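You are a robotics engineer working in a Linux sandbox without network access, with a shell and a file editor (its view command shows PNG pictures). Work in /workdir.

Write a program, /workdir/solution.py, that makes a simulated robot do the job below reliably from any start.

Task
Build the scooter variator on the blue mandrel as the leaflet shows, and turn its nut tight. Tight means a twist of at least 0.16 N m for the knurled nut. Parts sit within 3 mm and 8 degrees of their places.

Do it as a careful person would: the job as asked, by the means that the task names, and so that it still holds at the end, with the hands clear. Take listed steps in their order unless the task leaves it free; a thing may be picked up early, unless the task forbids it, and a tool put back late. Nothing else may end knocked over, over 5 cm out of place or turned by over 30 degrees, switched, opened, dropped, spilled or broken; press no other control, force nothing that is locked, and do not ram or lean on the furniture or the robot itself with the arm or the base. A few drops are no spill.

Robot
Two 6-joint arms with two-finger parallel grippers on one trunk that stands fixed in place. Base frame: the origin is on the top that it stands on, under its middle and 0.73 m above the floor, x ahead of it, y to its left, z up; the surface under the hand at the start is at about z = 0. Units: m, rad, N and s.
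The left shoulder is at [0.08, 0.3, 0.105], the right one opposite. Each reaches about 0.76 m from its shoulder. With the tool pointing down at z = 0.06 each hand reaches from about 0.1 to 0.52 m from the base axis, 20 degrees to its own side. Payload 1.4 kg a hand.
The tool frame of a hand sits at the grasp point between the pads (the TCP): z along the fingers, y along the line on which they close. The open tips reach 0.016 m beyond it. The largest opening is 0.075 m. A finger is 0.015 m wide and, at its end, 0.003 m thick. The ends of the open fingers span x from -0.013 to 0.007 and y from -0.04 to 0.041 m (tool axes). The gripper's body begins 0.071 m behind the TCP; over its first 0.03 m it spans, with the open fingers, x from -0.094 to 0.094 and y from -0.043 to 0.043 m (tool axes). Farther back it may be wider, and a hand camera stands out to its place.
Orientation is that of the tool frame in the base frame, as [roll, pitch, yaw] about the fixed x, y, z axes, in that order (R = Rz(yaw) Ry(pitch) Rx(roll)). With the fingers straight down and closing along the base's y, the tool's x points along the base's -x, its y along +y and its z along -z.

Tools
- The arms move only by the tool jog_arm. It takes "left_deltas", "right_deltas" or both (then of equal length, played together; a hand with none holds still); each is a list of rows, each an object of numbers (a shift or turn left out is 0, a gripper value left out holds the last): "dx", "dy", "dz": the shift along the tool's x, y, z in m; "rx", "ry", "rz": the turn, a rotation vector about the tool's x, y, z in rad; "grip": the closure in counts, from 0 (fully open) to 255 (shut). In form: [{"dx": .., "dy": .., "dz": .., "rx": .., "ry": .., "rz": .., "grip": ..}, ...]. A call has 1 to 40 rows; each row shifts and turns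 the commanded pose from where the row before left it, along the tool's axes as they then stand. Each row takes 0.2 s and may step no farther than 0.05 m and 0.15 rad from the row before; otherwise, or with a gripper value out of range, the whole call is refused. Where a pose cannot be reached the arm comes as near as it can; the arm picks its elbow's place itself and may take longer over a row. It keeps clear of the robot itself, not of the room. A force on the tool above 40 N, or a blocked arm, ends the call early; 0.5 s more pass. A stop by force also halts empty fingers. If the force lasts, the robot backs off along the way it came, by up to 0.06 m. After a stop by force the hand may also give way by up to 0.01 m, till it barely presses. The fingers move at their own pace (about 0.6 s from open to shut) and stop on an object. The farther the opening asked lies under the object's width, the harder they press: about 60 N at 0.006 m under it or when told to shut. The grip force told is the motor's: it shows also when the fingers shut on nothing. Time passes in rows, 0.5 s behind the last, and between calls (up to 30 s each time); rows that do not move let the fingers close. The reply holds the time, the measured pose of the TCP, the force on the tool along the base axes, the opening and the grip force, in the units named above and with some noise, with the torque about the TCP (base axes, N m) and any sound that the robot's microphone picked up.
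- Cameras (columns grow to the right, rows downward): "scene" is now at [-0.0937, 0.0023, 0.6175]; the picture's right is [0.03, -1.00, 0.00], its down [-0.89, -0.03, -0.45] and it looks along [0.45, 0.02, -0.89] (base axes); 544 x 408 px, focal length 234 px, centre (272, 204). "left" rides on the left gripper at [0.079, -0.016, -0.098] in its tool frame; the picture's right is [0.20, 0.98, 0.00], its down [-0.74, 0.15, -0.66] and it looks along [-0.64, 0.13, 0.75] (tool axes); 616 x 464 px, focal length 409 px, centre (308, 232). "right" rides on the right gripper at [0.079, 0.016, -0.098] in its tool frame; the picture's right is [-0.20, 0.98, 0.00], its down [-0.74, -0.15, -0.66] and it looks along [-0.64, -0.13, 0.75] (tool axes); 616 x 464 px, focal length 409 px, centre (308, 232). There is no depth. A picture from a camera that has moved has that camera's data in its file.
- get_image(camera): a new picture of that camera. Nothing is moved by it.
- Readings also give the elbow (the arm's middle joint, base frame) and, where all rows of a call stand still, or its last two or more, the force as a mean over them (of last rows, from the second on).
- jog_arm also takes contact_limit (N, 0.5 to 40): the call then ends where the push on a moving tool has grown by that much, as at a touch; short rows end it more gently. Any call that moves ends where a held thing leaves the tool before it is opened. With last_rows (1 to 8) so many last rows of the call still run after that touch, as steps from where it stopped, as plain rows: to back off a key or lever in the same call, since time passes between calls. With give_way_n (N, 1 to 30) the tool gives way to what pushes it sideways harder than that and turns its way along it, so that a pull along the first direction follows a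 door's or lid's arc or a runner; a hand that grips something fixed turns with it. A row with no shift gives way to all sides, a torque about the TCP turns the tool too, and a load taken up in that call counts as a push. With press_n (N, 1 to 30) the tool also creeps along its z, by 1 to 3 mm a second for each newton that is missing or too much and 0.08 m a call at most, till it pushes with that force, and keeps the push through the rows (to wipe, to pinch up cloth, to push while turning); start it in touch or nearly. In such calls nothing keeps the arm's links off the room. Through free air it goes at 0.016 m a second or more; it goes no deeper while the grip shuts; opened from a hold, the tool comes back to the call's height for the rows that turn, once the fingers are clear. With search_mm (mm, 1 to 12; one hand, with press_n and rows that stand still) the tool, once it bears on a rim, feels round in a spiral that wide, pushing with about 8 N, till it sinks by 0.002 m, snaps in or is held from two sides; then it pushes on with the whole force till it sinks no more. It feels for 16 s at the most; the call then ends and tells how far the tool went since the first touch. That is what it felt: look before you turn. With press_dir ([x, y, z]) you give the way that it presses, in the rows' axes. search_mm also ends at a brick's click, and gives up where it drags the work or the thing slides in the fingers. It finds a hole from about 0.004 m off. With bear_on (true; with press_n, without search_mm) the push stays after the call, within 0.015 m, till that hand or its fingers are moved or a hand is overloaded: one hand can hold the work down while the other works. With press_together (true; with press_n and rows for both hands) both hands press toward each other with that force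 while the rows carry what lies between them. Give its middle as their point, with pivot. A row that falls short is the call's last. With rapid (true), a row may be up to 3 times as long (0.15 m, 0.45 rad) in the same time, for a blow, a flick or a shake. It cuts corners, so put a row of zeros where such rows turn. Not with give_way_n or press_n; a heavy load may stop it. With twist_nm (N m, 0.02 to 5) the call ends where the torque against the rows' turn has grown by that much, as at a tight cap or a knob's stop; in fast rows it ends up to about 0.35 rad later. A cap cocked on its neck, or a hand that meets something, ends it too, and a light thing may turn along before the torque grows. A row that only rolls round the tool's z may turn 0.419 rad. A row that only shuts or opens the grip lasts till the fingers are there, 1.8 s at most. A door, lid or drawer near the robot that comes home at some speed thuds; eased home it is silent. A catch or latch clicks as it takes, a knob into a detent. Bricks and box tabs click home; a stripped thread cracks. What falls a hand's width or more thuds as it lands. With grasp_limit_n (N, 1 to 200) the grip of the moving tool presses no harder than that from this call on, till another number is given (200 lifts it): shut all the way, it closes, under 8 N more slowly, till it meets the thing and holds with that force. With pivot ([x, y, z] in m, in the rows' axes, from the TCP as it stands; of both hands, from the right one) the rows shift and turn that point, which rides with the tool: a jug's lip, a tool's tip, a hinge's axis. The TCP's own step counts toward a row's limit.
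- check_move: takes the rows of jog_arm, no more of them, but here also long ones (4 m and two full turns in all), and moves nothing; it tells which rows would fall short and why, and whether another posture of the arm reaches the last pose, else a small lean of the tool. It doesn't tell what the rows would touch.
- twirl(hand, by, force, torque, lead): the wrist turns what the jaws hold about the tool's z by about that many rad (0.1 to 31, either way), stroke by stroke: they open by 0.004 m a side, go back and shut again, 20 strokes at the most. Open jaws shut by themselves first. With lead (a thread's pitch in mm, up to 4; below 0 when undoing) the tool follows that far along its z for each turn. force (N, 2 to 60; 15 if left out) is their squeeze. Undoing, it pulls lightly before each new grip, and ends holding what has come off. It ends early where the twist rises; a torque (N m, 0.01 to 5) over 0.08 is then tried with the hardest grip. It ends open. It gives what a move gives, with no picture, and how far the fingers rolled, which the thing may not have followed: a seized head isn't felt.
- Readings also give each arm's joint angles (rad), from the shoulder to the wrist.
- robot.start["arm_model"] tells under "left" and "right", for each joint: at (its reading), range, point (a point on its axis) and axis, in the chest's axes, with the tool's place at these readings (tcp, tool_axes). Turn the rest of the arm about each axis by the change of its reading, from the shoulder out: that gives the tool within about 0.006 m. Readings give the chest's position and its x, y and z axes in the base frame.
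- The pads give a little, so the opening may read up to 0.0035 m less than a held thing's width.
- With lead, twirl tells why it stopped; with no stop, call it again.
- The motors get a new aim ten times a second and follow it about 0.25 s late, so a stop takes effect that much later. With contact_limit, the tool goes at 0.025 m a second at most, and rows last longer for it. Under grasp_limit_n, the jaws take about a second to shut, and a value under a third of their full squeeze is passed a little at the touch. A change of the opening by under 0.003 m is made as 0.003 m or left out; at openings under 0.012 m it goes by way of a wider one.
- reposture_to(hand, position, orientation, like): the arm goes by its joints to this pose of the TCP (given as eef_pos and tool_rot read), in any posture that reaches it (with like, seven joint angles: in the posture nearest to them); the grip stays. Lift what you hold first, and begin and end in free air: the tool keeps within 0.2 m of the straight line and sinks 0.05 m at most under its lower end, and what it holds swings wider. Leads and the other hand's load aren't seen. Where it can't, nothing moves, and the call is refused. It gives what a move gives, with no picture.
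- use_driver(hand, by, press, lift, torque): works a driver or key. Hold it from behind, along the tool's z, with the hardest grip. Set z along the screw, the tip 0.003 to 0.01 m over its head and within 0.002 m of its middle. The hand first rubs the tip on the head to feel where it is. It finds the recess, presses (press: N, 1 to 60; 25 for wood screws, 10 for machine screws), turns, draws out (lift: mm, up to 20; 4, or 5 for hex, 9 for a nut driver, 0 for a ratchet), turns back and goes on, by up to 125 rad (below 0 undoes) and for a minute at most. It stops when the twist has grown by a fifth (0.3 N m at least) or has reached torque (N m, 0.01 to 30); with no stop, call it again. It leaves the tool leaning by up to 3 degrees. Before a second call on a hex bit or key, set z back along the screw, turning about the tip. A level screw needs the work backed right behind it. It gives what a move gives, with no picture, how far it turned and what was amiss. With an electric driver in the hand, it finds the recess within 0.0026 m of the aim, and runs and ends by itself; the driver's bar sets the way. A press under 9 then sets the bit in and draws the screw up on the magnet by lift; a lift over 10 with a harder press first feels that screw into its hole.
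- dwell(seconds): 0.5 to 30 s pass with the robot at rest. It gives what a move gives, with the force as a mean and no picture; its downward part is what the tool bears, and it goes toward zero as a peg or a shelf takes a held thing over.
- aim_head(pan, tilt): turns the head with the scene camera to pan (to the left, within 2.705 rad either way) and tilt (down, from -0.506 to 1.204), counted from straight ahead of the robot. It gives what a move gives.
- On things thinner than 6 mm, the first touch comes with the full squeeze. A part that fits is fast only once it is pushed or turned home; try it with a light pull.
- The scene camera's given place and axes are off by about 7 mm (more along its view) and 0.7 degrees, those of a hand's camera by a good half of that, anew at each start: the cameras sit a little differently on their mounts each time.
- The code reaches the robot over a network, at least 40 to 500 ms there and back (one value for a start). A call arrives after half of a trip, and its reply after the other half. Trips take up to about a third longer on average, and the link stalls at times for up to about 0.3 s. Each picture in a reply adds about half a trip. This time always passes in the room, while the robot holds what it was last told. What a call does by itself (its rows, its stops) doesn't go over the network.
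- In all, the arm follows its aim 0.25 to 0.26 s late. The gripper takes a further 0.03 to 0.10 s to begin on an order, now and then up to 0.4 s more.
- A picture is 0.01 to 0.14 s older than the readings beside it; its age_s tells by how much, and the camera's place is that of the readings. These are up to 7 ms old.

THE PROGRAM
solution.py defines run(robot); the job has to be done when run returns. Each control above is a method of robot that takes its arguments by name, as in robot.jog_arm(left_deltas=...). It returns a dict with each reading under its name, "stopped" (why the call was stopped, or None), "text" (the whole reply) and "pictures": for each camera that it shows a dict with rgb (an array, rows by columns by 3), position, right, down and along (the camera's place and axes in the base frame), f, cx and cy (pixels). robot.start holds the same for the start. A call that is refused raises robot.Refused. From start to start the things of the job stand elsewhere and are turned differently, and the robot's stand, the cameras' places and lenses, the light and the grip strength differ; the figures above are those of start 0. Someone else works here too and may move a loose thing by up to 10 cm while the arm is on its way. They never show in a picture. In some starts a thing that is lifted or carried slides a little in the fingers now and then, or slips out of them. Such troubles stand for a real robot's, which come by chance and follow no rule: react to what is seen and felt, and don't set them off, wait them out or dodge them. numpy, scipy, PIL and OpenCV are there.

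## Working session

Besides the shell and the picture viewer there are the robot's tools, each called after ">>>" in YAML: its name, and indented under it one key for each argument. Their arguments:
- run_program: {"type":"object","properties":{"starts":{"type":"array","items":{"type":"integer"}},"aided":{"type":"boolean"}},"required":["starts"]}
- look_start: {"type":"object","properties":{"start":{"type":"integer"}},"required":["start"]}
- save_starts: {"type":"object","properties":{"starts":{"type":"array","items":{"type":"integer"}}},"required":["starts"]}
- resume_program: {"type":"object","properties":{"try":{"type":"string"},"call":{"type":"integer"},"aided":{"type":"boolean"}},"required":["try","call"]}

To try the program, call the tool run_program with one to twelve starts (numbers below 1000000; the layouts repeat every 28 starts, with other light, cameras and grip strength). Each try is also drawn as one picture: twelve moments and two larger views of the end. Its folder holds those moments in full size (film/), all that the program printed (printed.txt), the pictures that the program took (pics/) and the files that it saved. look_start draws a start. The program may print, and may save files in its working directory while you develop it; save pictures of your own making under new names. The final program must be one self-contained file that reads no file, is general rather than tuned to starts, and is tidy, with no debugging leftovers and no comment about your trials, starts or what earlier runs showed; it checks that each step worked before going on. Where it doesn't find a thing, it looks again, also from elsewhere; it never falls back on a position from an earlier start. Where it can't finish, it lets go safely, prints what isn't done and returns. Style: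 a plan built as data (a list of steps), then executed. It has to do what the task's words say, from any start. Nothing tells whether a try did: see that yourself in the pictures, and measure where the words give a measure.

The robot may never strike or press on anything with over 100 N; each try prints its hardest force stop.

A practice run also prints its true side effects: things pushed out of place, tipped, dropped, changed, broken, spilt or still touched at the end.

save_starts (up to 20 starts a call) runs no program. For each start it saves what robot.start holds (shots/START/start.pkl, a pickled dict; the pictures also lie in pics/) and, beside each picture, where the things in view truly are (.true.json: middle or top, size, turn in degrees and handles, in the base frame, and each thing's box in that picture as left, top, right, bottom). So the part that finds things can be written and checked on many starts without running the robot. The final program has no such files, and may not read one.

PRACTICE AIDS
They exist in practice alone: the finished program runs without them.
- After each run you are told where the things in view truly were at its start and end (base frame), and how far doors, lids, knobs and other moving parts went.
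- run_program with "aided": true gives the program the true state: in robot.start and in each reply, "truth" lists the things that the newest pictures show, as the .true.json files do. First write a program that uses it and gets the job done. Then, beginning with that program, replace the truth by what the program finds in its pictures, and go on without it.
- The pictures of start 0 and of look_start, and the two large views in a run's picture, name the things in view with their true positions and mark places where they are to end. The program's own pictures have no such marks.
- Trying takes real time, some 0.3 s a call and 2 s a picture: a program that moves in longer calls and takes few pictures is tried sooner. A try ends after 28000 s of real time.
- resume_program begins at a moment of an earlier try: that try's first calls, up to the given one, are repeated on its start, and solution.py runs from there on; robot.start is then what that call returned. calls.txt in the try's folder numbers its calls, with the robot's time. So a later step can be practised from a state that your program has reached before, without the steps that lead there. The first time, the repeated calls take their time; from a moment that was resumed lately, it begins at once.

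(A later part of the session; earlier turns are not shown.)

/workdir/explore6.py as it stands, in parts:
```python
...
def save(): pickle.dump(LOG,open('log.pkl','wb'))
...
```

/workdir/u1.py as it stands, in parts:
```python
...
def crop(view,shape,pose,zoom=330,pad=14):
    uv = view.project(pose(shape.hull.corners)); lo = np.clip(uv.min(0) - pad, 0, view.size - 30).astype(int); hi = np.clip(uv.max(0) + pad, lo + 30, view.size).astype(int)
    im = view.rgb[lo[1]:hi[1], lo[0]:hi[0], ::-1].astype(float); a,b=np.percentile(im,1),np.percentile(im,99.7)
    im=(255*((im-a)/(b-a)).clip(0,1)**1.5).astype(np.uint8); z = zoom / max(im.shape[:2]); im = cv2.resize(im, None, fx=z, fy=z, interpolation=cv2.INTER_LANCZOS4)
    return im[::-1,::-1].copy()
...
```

View /workdir/v/m.png

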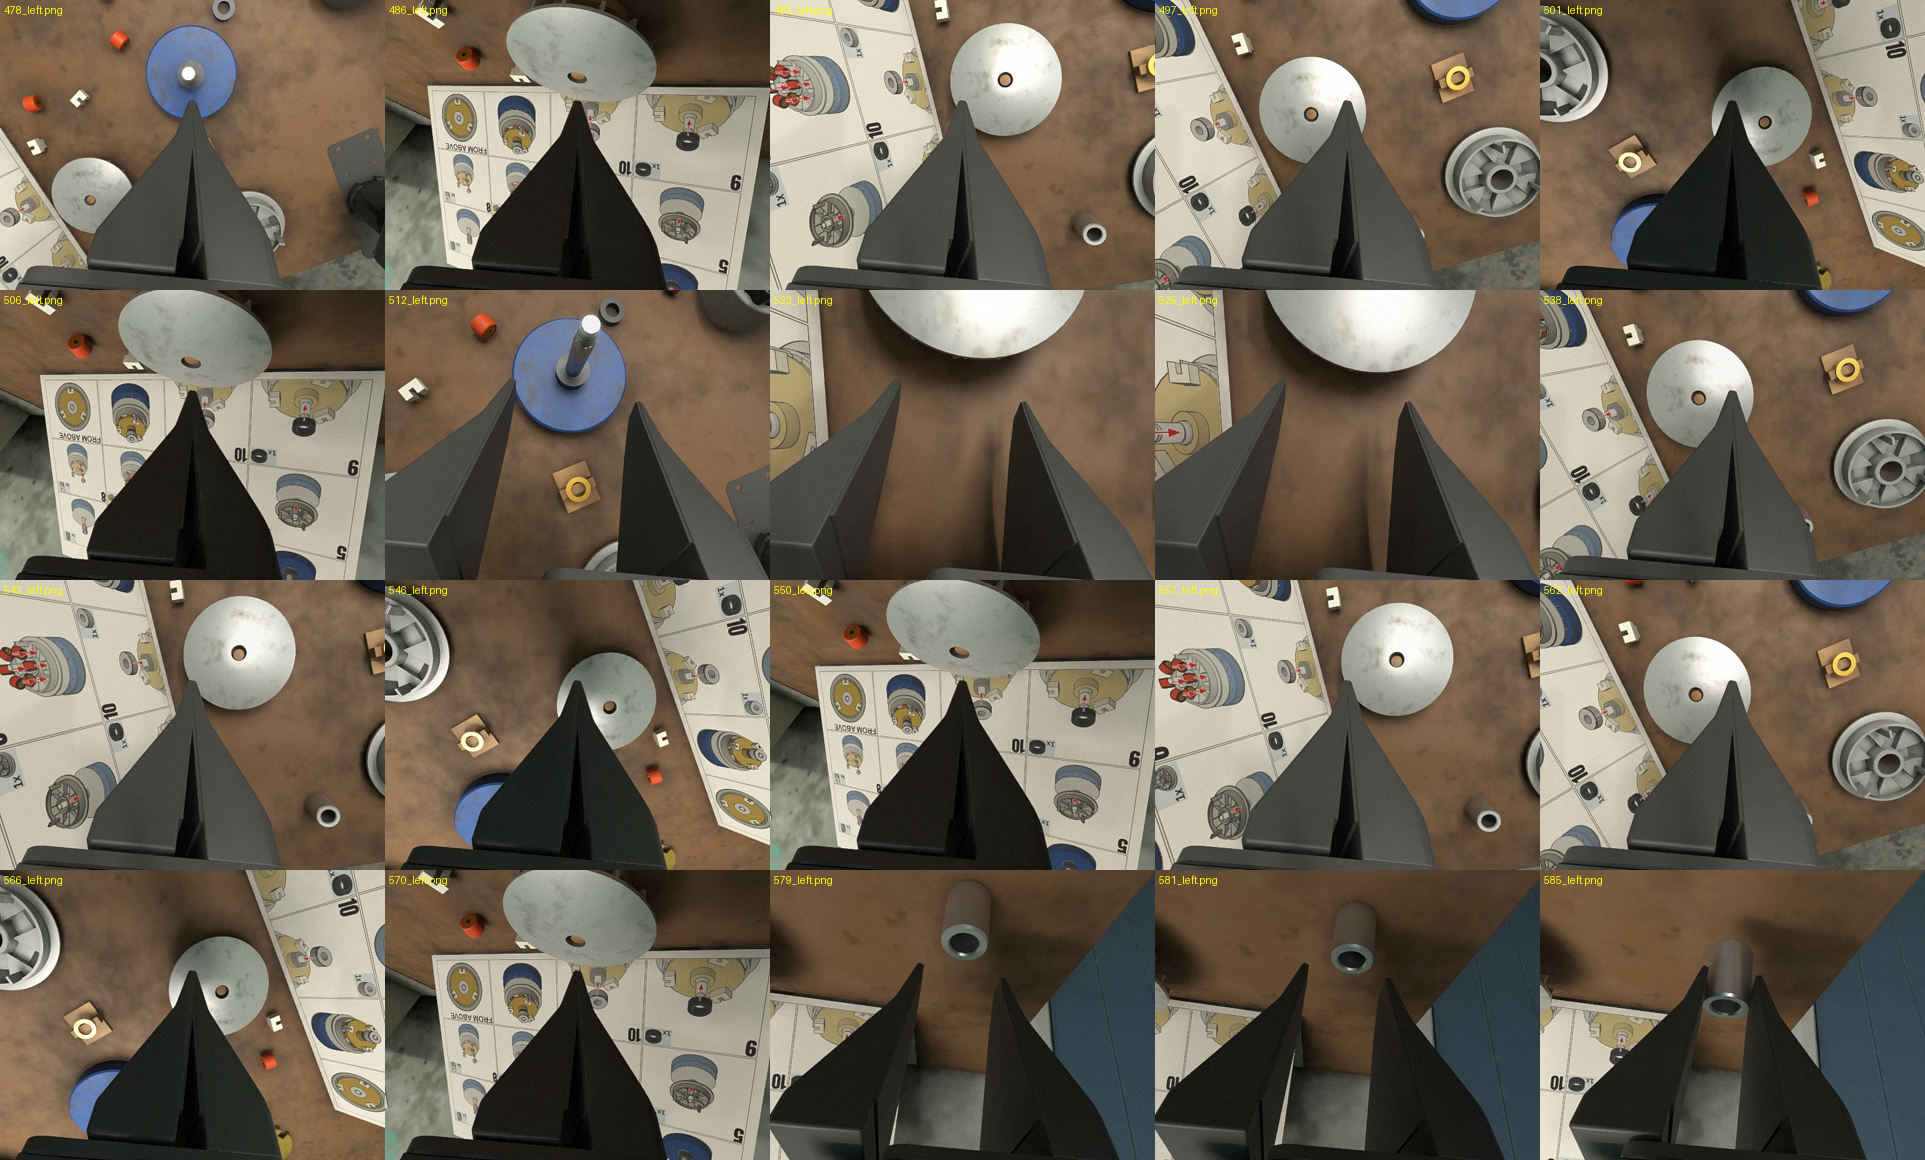

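View /workdir/v/m2.png

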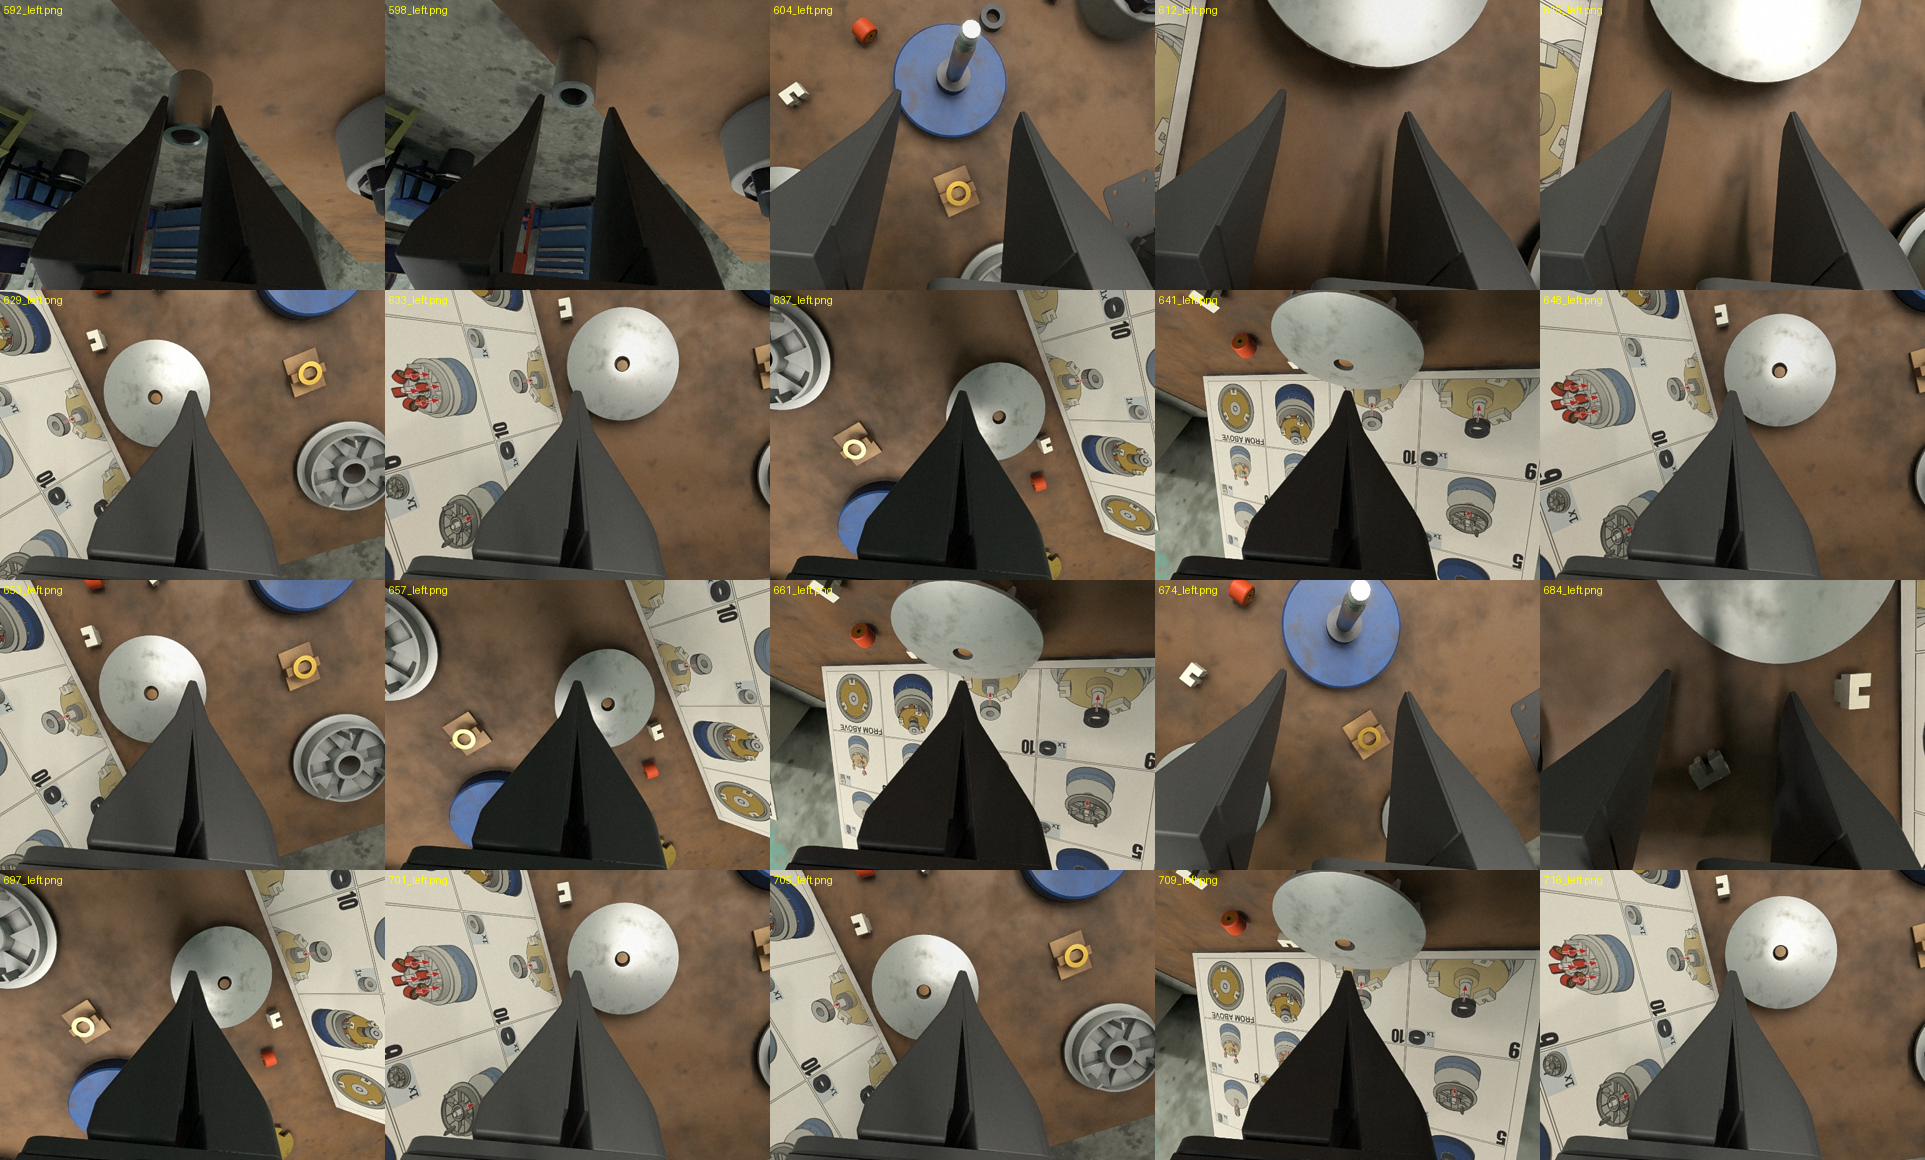

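```bash
cd /workdir && python - <<'E'
from PIL import Image, ImageDraw
import glob,re
S=[225,227,228,231,236,237,239,241,242,246,250]
w,h=480,432
M=Image.new('RGB',(w*4,h*3))
for i,s in enumerate(S):
    fs=sorted(glob.glob(f'runs/031_start{s}/pics/*_left.png'),key=lambda f:int(re.findall(r'(\d+)_left',f)[0]))
    im=Image.open(fs[-1]).crop((110,20,510,380)).resize((w,h),Image.LANCZOS); ImageDraw.Draw(im).text((4,4),str(s),fill=(255,255,0))
    M.paste(im,((i%4)*w,(i//4)*h))
M.save('v/m.png')
E
cat src/f_calib.py src/h_bench.py src/i_survey.py
```

```text
# ---------------------------------------------------------------- calibration

class OpenFingers:
    """The edges of the wide open fingers as a hand's camera sees them, in the tool's frame."""

    CORNERS = np.array([(7.4, 18.04, -42), (7.28, 6.29, -13.58), (7.07, 1.66, 13.09), (7.07, -1.14, 13.09),
                        (-6.74, -1.14, 11.75), (-46.45, 0.97, -35)]) + [0, WIDEST / 2 / MM, 0]

    def __init__(self):
        lines = [(a * [1, side, 1], b * [1, side, 1], count) for side in (1, -1)
                 for a, b, count in zip(self.CORNERS, self.CORNERS[1:], (22, 22, 3, 8, 25))]
        self.points = np.concatenate([np.linspace(a, b, count + 4)[2:-2] for a, b, count in lines]) * MM
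        self.tangents = np.concatenate([[unit(b - a)] * count for a, b, count in lines])
        self.hull, self.middle, self.radius, self.height = Hull(self.points / MM), TIPS, 0.06, 0.06

    def outline(self, _eye):
        return self.points, self.tangents


def find_fingers(arm, pictures):
    """Corrects the camera's mount so that the open fingers appear where the best of these pictures has them."""
    fingers, fits = OpenFingers(), []
    for picture in pictures:
        view = View(picture)
        view.camera = arm.given_mount
        poses = [Pose(unit(TIPS - view.camera.p) * depth * MM) for depth in range(-12, 13, 2)]
        fits.append(locate(fingers, poses, [view], 12 * MM, freedom((3, 3, 3), (0.4, 0.4, 0.4)), axes=view.camera.R.T[:2]))
    best = max(fits, key=lambda found: found.score)
    note('fingers', arm.name, round(best.score, 2), (best.pose(TIPS) - TIPS) * 1e3)  #DEV
    if best.score > 0.5:
        arm.mount = arm.rough_mount = best.pose.inv() @ arm.given_mount


def features(view):
    grey = cv2.GaussianBlur(cv2.cvtColor(view.rgb, cv2.COLOR_RGB2GRAY), (0, 0), 0.9)
    keys, marks = cv2.SIFT_create(900, contrastThreshold=0.01).detectAndCompute(
        cv2.createCLAHE(3, (4, 4)).apply(grey), view.clear_pixels())
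    if len(keys) < 2:
        return None
    rays = view.rays(np.array([key.pt for key in keys]) - 0.25)
    return rays, np.sqrt(marks / marks.sum(1, keepdims=True)), np.array([key.size for key in keys])


def matched_features(views):
    """Rows of: the two views' numbers, the ray in each of them, the feature's size, and its height if it is known."""
    found = [(number, seen) for number, seen in enumerate(map(features, views)) if seen]
    rows = []
    for (i, (rays_i, marks_i, size_i)), (j, (rays_j, marks_j, size_j)) in itertools.combinations(found, 2):
        likeness = marks_i @ marks_j.T
        best = likeness.argmax(1)
        second, first = np.partition(likeness, -2, axis=1)[:, -2:].T
        a = np.flatnonzero((likeness.argmax(0)[best] == np.arange(len(best))) & (1 - first < 0.6 * (1 - second)))
        b = best[a]
        rows.append(np.c_[0 * a + i, 0 * a + j, rays_i[a], rays_j[b], np.maximum(size_i[a], size_j[b]), np.nan * a])
    return np.concatenate(rows)


def ray_lines(cameras, matches):
    """The origin and the direction of the first ray of each match, and those of the second."""
    ends = [(cameras[matches[:, k].astype(int)], matches[:, 2 + 3 * k:5 + 3 * k]) for k in (0, 1)]
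    return [part for camera, rays in ends for part in (camera.p, np.einsum('nij,nj->ni', camera.R, rays))]


def feature_points(views, matches):
    """The places where the rays of the matches meet."""
    origin_a, ray_a, origin_b, ray_b = ray_lines(Pose.stack([view.camera for view in views]), matches)
    normal = np.cross(ray_a, ray_b)
    far = (np.cross(origin_b - origin_a, ray_b) * normal).sum(1) / (norm(normal) ** 2 + 1e-9)
    return (origin_a + far[:, None] * ray_a)[norm(normal) > 0.2]


def ray_miss(origin_a, ray_a, origin_b, ray_b, height):
    """The angles by which two rays miss each other and a known height, and whether they meet in front of the cameras."""
    normal, between = np.cross(ray_a, ray_b), origin_b - origin_a
    spread = norm(normal) + 1e-9
    far_a, far_b = ((np.cross(between, ray) * normal).sum(1) / spread ** 2 for ray in (ray_b, ray_a))
    sound = (np.minimum(far_a, far_b) > 0.08) & (np.maximum(far_a, far_b) < 1.3) & (spread > 0.08)
    above = (origin_a[:, 2] + far_a * ray_a[:, 2] + origin_b[:, 2] + far_b * ray_b[:, 2]) / 2 - height
    misses = np.c_[(between * normal).sum(1) / spread, np.nan_to_num(above) * spread]
    return misses / (np.hypot(far_a, far_b)[:, None] + 1e-9), sound[:, None]


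def calibrate(arms, views, matches):
    """Finds the joint offsets and camera mounts under which the rays to common features meet.

    The unknowns are, for each arm, six offsets, the mount's twist and a shift, and for each view the joints' backlash.
    """
    pair, size, height = matches[:, :2].astype(int), matches[:, 8:9], matches[:, 9]
    spread = np.r_[np.tile([4, 6, 6, 60, 40, 40, 0.3, 0.3, 0.3, 6, 6, 6, 2, 2, 2], len(arms)),
                   np.tile([3, 1.5, 1.5, 2.5, 3, 4], len(views))] * 1e-3
    values = np.zeros(len(spread))
    owns = [np.r_[15 * arms.index(view.arm) + np.arange(15), 15 * len(arms) + 6 * k + np.arange(6)]
            for k, view in enumerate(views)]

    def camera(view, own):
        arm = view.arm
        arm.offsets, arm.mount = own[:6], nudge_about(arm.rough_mount, own[6:12], TIPS)
        arm.shift = own[12:15] + arm.nominal(arm.first_joints).p - arm.nominal(arm.first_joints + own[:6]).p
        view.place(arm.pose(view.q + own[15:]))
        return view.camera

    for turn in range(22):
        if turn % 7 == 0:
            by_unknown = np.zeros((6 * len(views), len(values)))
            for k, (view, own) in enumerate(zip(views, owns)):
                now = camera(view, values[own])
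                by_unknown[6 * k:6 * k + 6, own] = np.transpose(
                    [camera(view, values[own] + 1e-5 * step) - now for step in np.eye(21)]) / 1e-5
        lines = ray_lines(Pose.stack([camera(view, values[own]) for view, own in zip(views, owns)]), matches)
        miss, sound = ray_miss(*lines, height)
        by_camera = []
        for k, step in itertools.product(range(4), 1e-6 * np.eye(3)):
            moved = lines[k] + (np.cross(step, lines[k]) if k % 2 else step)
            by_camera.append((ray_miss(*lines[:k], moved, *lines[k + 1:], height)[0] - miss) / 1e-6)
        scale = max(0.0008, 0.05 * 0.7 ** turn) * np.maximum(1, size / 5)
        weight = sound / (1 + (miss / scale / 1.5) ** 2) / scale / 2
        columns = np.repeat(6 * pair[:, :, None] + np.arange(6), 2, axis=0).ravel()
        slopes = coo_matrix(((np.dstack(by_camera) * weight[..., None]).ravel(),
                             (np.repeat(np.arange(miss.size), 12), columns)), (miss.size, 6 * len(views))).tocsr()
        values -= np.linalg.solve(by_unknown.T @ (slopes.T @ slopes).toarray() @ by_unknown + np.diag(spread ** -2),
                                  by_unknown.T @ (slopes.T @ (miss * weight).ravel()) + values / spread ** 2)
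    for view, own in zip(views, owns):
        camera(view, values[own])
# ---------------------------------------------------------------- the bench

LYING = freedom((8, 8, 1), (0, 0, 15))
PLAIN = 0.38


def ring_mean(image, inner, outer):
    distance = norm(np.dstack(np.indices((2 * int(outer) + 1,) * 2)) - int(outer))
    kernel = np.float32((distance >= inner) & (distance <= outer))
    return cv2.filter2D(image, -1, kernel / kernel.sum())


def colour_spots(kind, views, grid):
    """Places where a patch of the kind's size and colour has bare bench round it, the plainest first."""
    height = kind.heights[0] + min(0.8 * kind.shape.height, 25 * MM)
    sums = np.zeros((3, *grid.shape), np.float32)
    for view in views:
        weight = (1 + ((grid.xy - view.camera.p[:2]) ** 2).sum(-1) / (view.camera.p[2] - height) ** 2) ** -3
        clear = np.float32(view.clear_pixels())
        for total, image in zip(sums, (*view.colours(kind.colour, 'bench'), 1)):
            total += weight * view.from_above(clear * image, grid, height)
    (colour, bare), radius = sums[:2] / (sums[2] + 0.02), kind.shape.radius / grid.cell
    around = 1.2 * radius + 2, 1.2 * radius + 7
    strength = (ring_mean(colour, 0, radius) - 0.5 * ring_mean(colour, *around)) * ring_mean(bare, *around)
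    peaks = (strength > 0.06) & (strength == ndimage.maximum_filter(strength, int(1.2 * radius)))
    return grid.xy[peaks][np.argsort(-strength[peaks])]


def best_views(views, shape, pose, count):
    """The steepest and nearest of the views that show the shape."""
    worth = [view.shows(pose(shape.hull.corners)).mean() ** 2 * (view.camera.p - pose.p)[2]
             / norm(view.camera.p - pose.p) ** 2 for view in views]
    return [views[k] for k in np.argsort(worth)[::-1][:count] if worth[k] > 0.3 * max(worth)]


def colour_share(kind, pose, views):
    """How much of what is seen of the part's upper half has the kind's colour."""
    skin = kind.shape.skin[::len(kind.shape.skin) // 300 + 1]
    skin = skin[pose(skin)[:, 2] > pose.p[2] + 0.4 * min(kind.shape.height, 25 * MM) * pose.R[2, 2]]
    tints = [view.tint_at(pose(skin[~kind.shape.hides(skin, pose.inv()(view.camera.p))])) - view.bench_tint
             for view in views]
    return COLOURS[kind.colour](*np.concatenate(tints).T).sum() / (sum(map(len, tints)) + 5)


class Group:
    """Several shapes that are fitted as one."""

    def __init__(self, members):
        self.members = members
        self.hull = Hull(*(pose(shape.hull.corners) / MM for shape, pose in members))
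        self.radius, self.height = norm(self.hull.corners[:, :2]).max(), self.hull.corners[:, 2].max()
        self.middle = 0.8 * self.height * UP

    def outline(self, eye):
        edges = []
        for shape, pose in self.members:
            points, tangents = shape.outline(pose.inv()(eye))
            seen = np.ones(len(points), bool)
            for other, place in self.members:
                if place is not pose:
                    seen[seen] = ~other.hides(place.inv()(pose(points[seen])), place.inv()(eye))
            edges.append((pose(points[seen]), tangents[seen] @ pose.R.T))
        return map(np.concatenate, zip(*edges))


class Bench:
    """What is known of the bench: the parts and their rests, and points on whatever else stands there."""

    def __init__(self):
        self.parts, self.clutter, self.ground = [], ROBOT_BODY, np.zeros((0, 2))

    def all(self, kind, fitted=None):
        return [part for part in self.parts if part.kind is kind and fitted in (None, part.fitted)]

    def screens(self, *without):
        return [(part.kind.shape, part.pose) for part in self.parts if part not in without and not part.lost]

    def obstacles(self, *without):
        return np.concatenate([self.clutter] + [pose(shape.skin) for shape, pose in self.screens(*without)])

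    def examine(self, kind, xy, views, attitudes, reach, ignored=None):
        """Fits a part of this kind near the place; the score tells how well edges and colour agree, in several views."""
        stances = kind.stances(attitudes, xy, kind.heights)
        views, screens = best_views(views, kind.shape, stances[0], 5), self.screens(ignored)
        if not views:
            return Fit(stances[0], 0.0, 0)
        rough = search(kind.shape, stances, views[:3], reach, screens)
        fits = [fit(kind.shape, pose, views, LYING, screens) for pose in rough[:3]]
        best = max(fits, key=lambda found: found.score)
        witnesses = best.count / max(1, *(len(visible_edges(kind.shape, best.pose, view, screens)[0]) for view in views))
        colour = colour_share(kind, best.pose, views)
        return best._replace(score=best.score * fade(colour, -0.1, 0.35) * fade(witnesses, 0.7, 1.4))

    def is_vacant(self, kind, pose, ignored=None):
        return all(norm((pose(kind.shape.middle) - part.middle)[:2]) > 0.7 * (kind.shape.radius + part.kind.shape.radius)
                   for part in self.parts if part is not ignored and part.kind in KIT and kind in KIT)

    def find(self, kind, views, grid, count, attitudes, ignored=None):
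        """Fits of the kind on the grid, apart from the parts that are known; the search ends at so many plain ones."""
        spots = [xy for xy in colour_spots(kind, views, grid)
                 if self.is_vacant(kind, kind.resting(attitudes[0], xy), ignored)]
        fits = []
        for xy in spots[:count + 11]:
            fits.append(self.examine(kind, xy, views, attitudes, 4 * MM + kind.shape.radius / 3.5, ignored))
            if len({tuple((found.pose.p / 0.02).round()) for found in fits if found.score > PLAIN}) >= count:
                break
        return [found for found in fits if self.is_vacant(kind, found.pose, ignored)]

    def missing(self):
        return {kind: count - len(self.all(kind)) for kind, count in KIT.items() if count > len(self.all(kind))}

    def take_stock(self, views, grid, rare=False):
        """Adds the missing parts that the views show, the large ones first."""
        for large in (True, False) if views else ():
            fits = [(found, kind) for kind, count in self.missing().items() if kind.large == large
                    for found in self.find(kind, views, grid, count, kind.usual + kind.rare * rare)]
            for found, kind in sorted(fits, key=lambda pair: -pair[0].score * (pair[0].count if large else 1) ** 0.5):
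                note('stock', kind.name, found.pose.p * 1e3, round(found.score, 2), kind in self.missing() and self.is_vacant(kind, found.pose)) if found.score > .25 else 0  #DEV
                if found.score > PLAIN and kind in self.missing() and self.is_vacant(kind, found.pose):
                    self.parts.append(Part(kind, found.pose))

    def matched_parts(self, views):
        """Matches for the calibration: the rays to the parts' middles, whose heights are known."""
        rows = []
        for part in self.parts:
            shape, screens, rays = part.kind.shape, self.screens(part), []
            pose = part.kind.resting(part.pose.R, part.middle[:2], part.support())
            for view in best_views(views, shape, pose, 9):
                found = locate(shape, [pose], [view], 8 * MM, freedom((8, 8, 0), (0, 0, 5)), screens, count=2)
                if found.score > 0.45 and view.shows(pose(shape.points)).mean() > 0.7:
                    rays.append((views.index(view), unit(view.camera.inv()(found.pose(shape.middle)))))
            rows += [[i, j, *a, *b, 3, pose(shape.middle)[2]] for (i, a), (j, b) in itertools.combinations(rays, 2)]
        return np.reshape(rows, (-1, 10))

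    def review(self, views):
        """Fits anew the loose parts that the views show plainly, and strikes off those that are no longer there."""
        for part in [part for part in self.parts if part.kind in KIT and not part.fitted and not part.aloft]:
            shape, screens = part.kind.shape, self.screens(part)
            plain = [view for view in views if norm(view.camera.p - part.middle) < 0.5
                     and view.shows(part.pose(shape.points)).mean() > 0.8
                     and not screens_before(shape, part.pose, view, screens)]
            if len(plain) > 1:
                attitudes = part.kind.usual + part.kind.rare * (not part.is_usual())
                found = self.examine(part.kind, part.middle[:2], views, attitudes, 5 * MM, part)
                note('review', part.kind.name, round(found.score, 2), (found.pose(shape.middle) - part.middle) * 1e3)  #DEV
                if found.score > PLAIN:
                    part.pose = found.pose
                elif found.score < 0.3:
                    self.parts.remove(part)

    def add_rack(self, views, grid):
        racks = [found for found in self.find(RACK, views, grid, 1, RACK.usual) if found.score > 0.3]
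        self.parts += [Part(RACK, found.pose) for found in racks[-1:]]

    def add_rests(self, views):
        """Puts a rest under each part that lies on one."""
        for kind, rest in ((FIXED_PULLEY, PULLEY_REST), (SHIM, SHIM_REST)):
            for part in self.all(kind, False):
                stances = rest.stances(rest.usual, part.middle[:2], [0])
                known = any(norm(other.pose.p - stances[0].p) < 12 * MM for other in self.all(rest))
                seen = best_views(views, rest.shape, stances[0], 4)
                if seen and part.support() > 0 and not part.aloft and not known:
                    found = locate(rest.shape, stances, seen, 0.6 * MM, freedom((0.3, 0.3, 0), (0, 0, 8)), self.screens())
                    self.parts = [other for other in self.parts if other.kind is not rest] + [Part(rest, found.pose)]

    def update(self, views, grid):
        self.review(views)
        self.take_stock(views, grid, rare=True)
        self.add_rests(views)

    def map_clutter(self, views, grid, boards):
        """Finds what else stands there: the space through which no view shows the bench, a known part or a leaflet."""
        levels = np.arange(5 * MM, 0.3, 7 * MM)
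        free, ground = np.zeros((len(levels), *grid.shape), bool), np.zeros(grid.shape, np.uint8)
        for view in views:
            bare = np.uint8(view.colours('bench')[0] > 0.4)
            ground |= view.from_above(cv2.erode(bare, np.ones((15, 15))) * view.clear_pixels(), grid, 0.0) > 0
            for shape, pose in self.screens():
                corners = pose(shape.points + 4 * MM * unit(shape.points - shape.middle))
                if view.camera.inv()(corners)[:, 2].min() > 0.05:
                    cv2.fillConvexPoly(bare, cv2.convexHull(view.project(corners).astype(np.int32)), 1)
            bare = cv2.morphologyEx(bare, cv2.MORPH_CLOSE, np.ones((5, 5))) * view.clear_pixels()
            _, labels, sizes, _ = cv2.connectedComponentsWithStats(bare)
            bare = bare * np.float32(sizes[labels, -1] > 6000)
            for level, height in zip(free, levels):
                level |= view.from_above(bare, grid, height) * (height < view.camera.p[2] - 0.03) > 0.9
        for part in self.parts:
            ground |= norm(grid.xy - part.middle[:2]) < (part.kind.shape.radius + 15 * MM) * (part.kind in KIT)
        to_bare = ndimage.distance_transform_edt(~free[0]) * grid.cell
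        self.ground = grid.xy[cv2.erode(cv2.morphologyEx(ground, cv2.MORPH_CLOSE, np.ones((9, 9))), np.ones((15, 15))) > 0]
        ground = cv2.erode(cv2.fillConvexPoly(ground, cv2.convexHull(cv2.findNonZero(ground)), 1), np.ones((7, 7)))
        solid = np.cumprod(~free, 0) & (levels[:, None, None] < 0.07 + 2.7 * to_bare)
        solid &= (ground | (grid.xy[..., 0] > 0.48)) & (grid.xy[..., 0] > 0.11)
        x, y = grid.xy.transpose(2, 0, 1)
        for (foot, skew, slope), (right, left) in boards:
            behind = np.where((right < y) & (y < left), x - foot - skew * y, np.inf)
            solid &= (behind < -20 * MM) | (behind > slope * levels[:, None, None] - 5 * MM)
        level, i, j = np.nonzero(solid & ~ndimage.binary_erosion(solid, border_value=1))
        self.clutter = np.r_[ROBOT_BODY, np.c_[grid.xy[i, j], levels[level] + 3 * MM]]
# ---------------------------------------------------------------- the survey

def unknown_bench(middle):
    """Obstacle points that cover whatever may stand on the bench, for moves before it has been seen."""
    x, y = np.mgrid[-0.1:0.8:0.025, -0.9:0.9:0.025].reshape(2, -1)
    return np.r_[ROBOT_BODY, np.c_[x, y, np.maximum(np.interp(x, (0.45, 0.55), (0.15, 0.3)),
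                                                    np.interp(middle - y, (0.38, 0.46), (0.15, 0.24)))]]


def beyond_survey(middle):
    """Obstacle points that cover the next workplace; the survey sees it too poorly to map thin things there."""
    return np.mgrid[0.22:0.5:0.02, middle - 0.48:middle - 0.8:-0.02, 0.08:0.21:0.04].reshape(3, -1).T


def bench_tint(views, middle):
    x, y = np.mgrid[0.12:0.42:0.005, -0.25:0.25:0.005].reshape(2, -1)
    return np.median(np.concatenate([view.tint_at(np.c_[x, y + middle, 0 * x]) for view in views]), 0)


def leaflets(points, middle):
    """The leaflets that lean behind this workplace and the next: each as a plane x = (1, y, z) @ factors, and its span."""
    points = points[(abs(points[:, 0] - 0.59) < 0.13) & (abs(points[:, 2] - 0.12) < 0.1)]
    for own in (True, False):
        x, y, z = points[(points[:, 1] > middle - 0.3) == own].T
        if len(x) > 80:
            terms, weights = np.c_[np.ones(len(x)), y, z], np.ones(len(x))
            for _ in range(30):
                factors = np.linalg.lstsq(terms * weights[:, None], x * weights, None)[0]
                misses = abs(terms @ factors - x)
                weights = (misses + 0.3 * MM) ** -0.5
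            note('leaflet', len(x), round(np.median(misses) * 1e3, 1), factors.round(3).tolist())  #DEV
            if np.median(misses) < 2 * MM:
                yield factors, np.percentile(y[misses < 2 * MM], (1, 99)) + (-0.06, 0.06)


def safe_view(arm, target, options, obstacles):
    """The joint readings for the first safe one of these views (distance, heading, tilt, roll) with a free sight."""
    around = obstacles[norm((obstacles - target)[:, :2]) > 60 * MM]
    for distance, *angles in options:
        q = arm.viewpoint(target, distance, *np.multiply(angles, DEG))
        if arm.leeway(q) > 0.03 and arm.clearance(q, 0.0, obstacles) > 20 * MM:
            if angles[1] < 46 or distance_to_line(around, target, arm.pose(q)(arm.mount.p)) > 20 * MM:
                return q
    return None


def steep_view(arm, target, roll, obstacles, height=0.35):
    """The steepest safe view of a place on the bench, with the camera rolled to about this side."""
    options = sorted(itertools.product((0.35, 0.42, 0.3), range(-135, 181, 45), range(0, 46, 9), range(-150, 151, 20)),
                     key=lambda option: 200 * abs(option[0] - height) + option[2] + 0.1 * abs(option[3] - roll))
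    return safe_view(arm, target, [(high / np.cos(tilt * DEG), heading, tilt, turn)
                                   for high, heading, tilt, turn in options], obstacles)


def close_view(arm, target, tilts, side, obstacles):
    """A close and safe view of a place, at one of these tilts from plumb and from about this side."""
    headings = sorted(range(-100, 101, 20), key=lambda heading: abs(heading - side))
    options = [(distance, heading, tilt, heading + roll) for some in (headings[:4], headings[4:])
               for tilt, distance, heading, roll in itertools.product(tilts, (0.2, 0.25, 0.3), some, (0, 30, -30, 60, -60))]
    return safe_view(arm, target, options, obstacles)


def bench_targets(arm, middle):
    """Places all over the arm's share of the bench."""
    targets = [np.array([x, y, 0]) for x in (0.08, 0.24, 0.39, 0.53) for y in middle + np.linspace(-0.33, 0.3, 5)]
    return [p for p in targets if 0.12 < norm(p - arm.base) < 0.6 and p[1] * arm.side > -0.16]


def bench_stops(arm, middle, obstacles, shift=(0, 0)):
    """Steep views of the arm's share of the bench; a shift also changes their rolls."""
    return [steep_view(arm, p + [*shift, 0], 100 * (-1) ** k * np.cos(bearing(np.array(shift))), obstacles)
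            for k, p in enumerate(bench_targets(arm, middle))]


def survey_stops(arm, middle, obstacles):
    """Steep views of the bench, and slanted ones that bring every joint into play."""
    stops = bench_stops(arm, middle, obstacles)
    if stops:
        heading = bearing(np.mean(bench_targets(arm, middle), 0) - arm.base)
        for radius, lean, swing, tip, roll in ((0.2, 15, 0, 0, 0), (0.3, 30, -20, -25, 10), (0.3, 30, 20, 25, -10),
                                               (0.33, 55, -15, 10, 75), (0.33, 55, 15, -10, -75), (0.2, 20, 0, 30, 50)):
            q = arm.posture(heading, radius, 0.23, lean * DEG) + np.array([swing, 0, 0, 0, tip, roll]) * DEG
            if arm.leeway(q) > 0.03 and arm.clearance(q, 0.0, obstacles) > 20 * MM:
                stops.append(q)
    return stops


def mandrel_side(pictures):
    """The y of the bluest round patch that the head's pictures show on the bench; None if there is none."""
    views = [View(picture) for picture in pictures]
    for view in views:
        view.bench_tint = bench_tint(views, 0.05)
    spots = colour_spots(MANDREL, views, Grid((0.12, -0.5), (0.4, 1.15), 4 * MM))
    return spots[0][1] if len(spots) else None
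```

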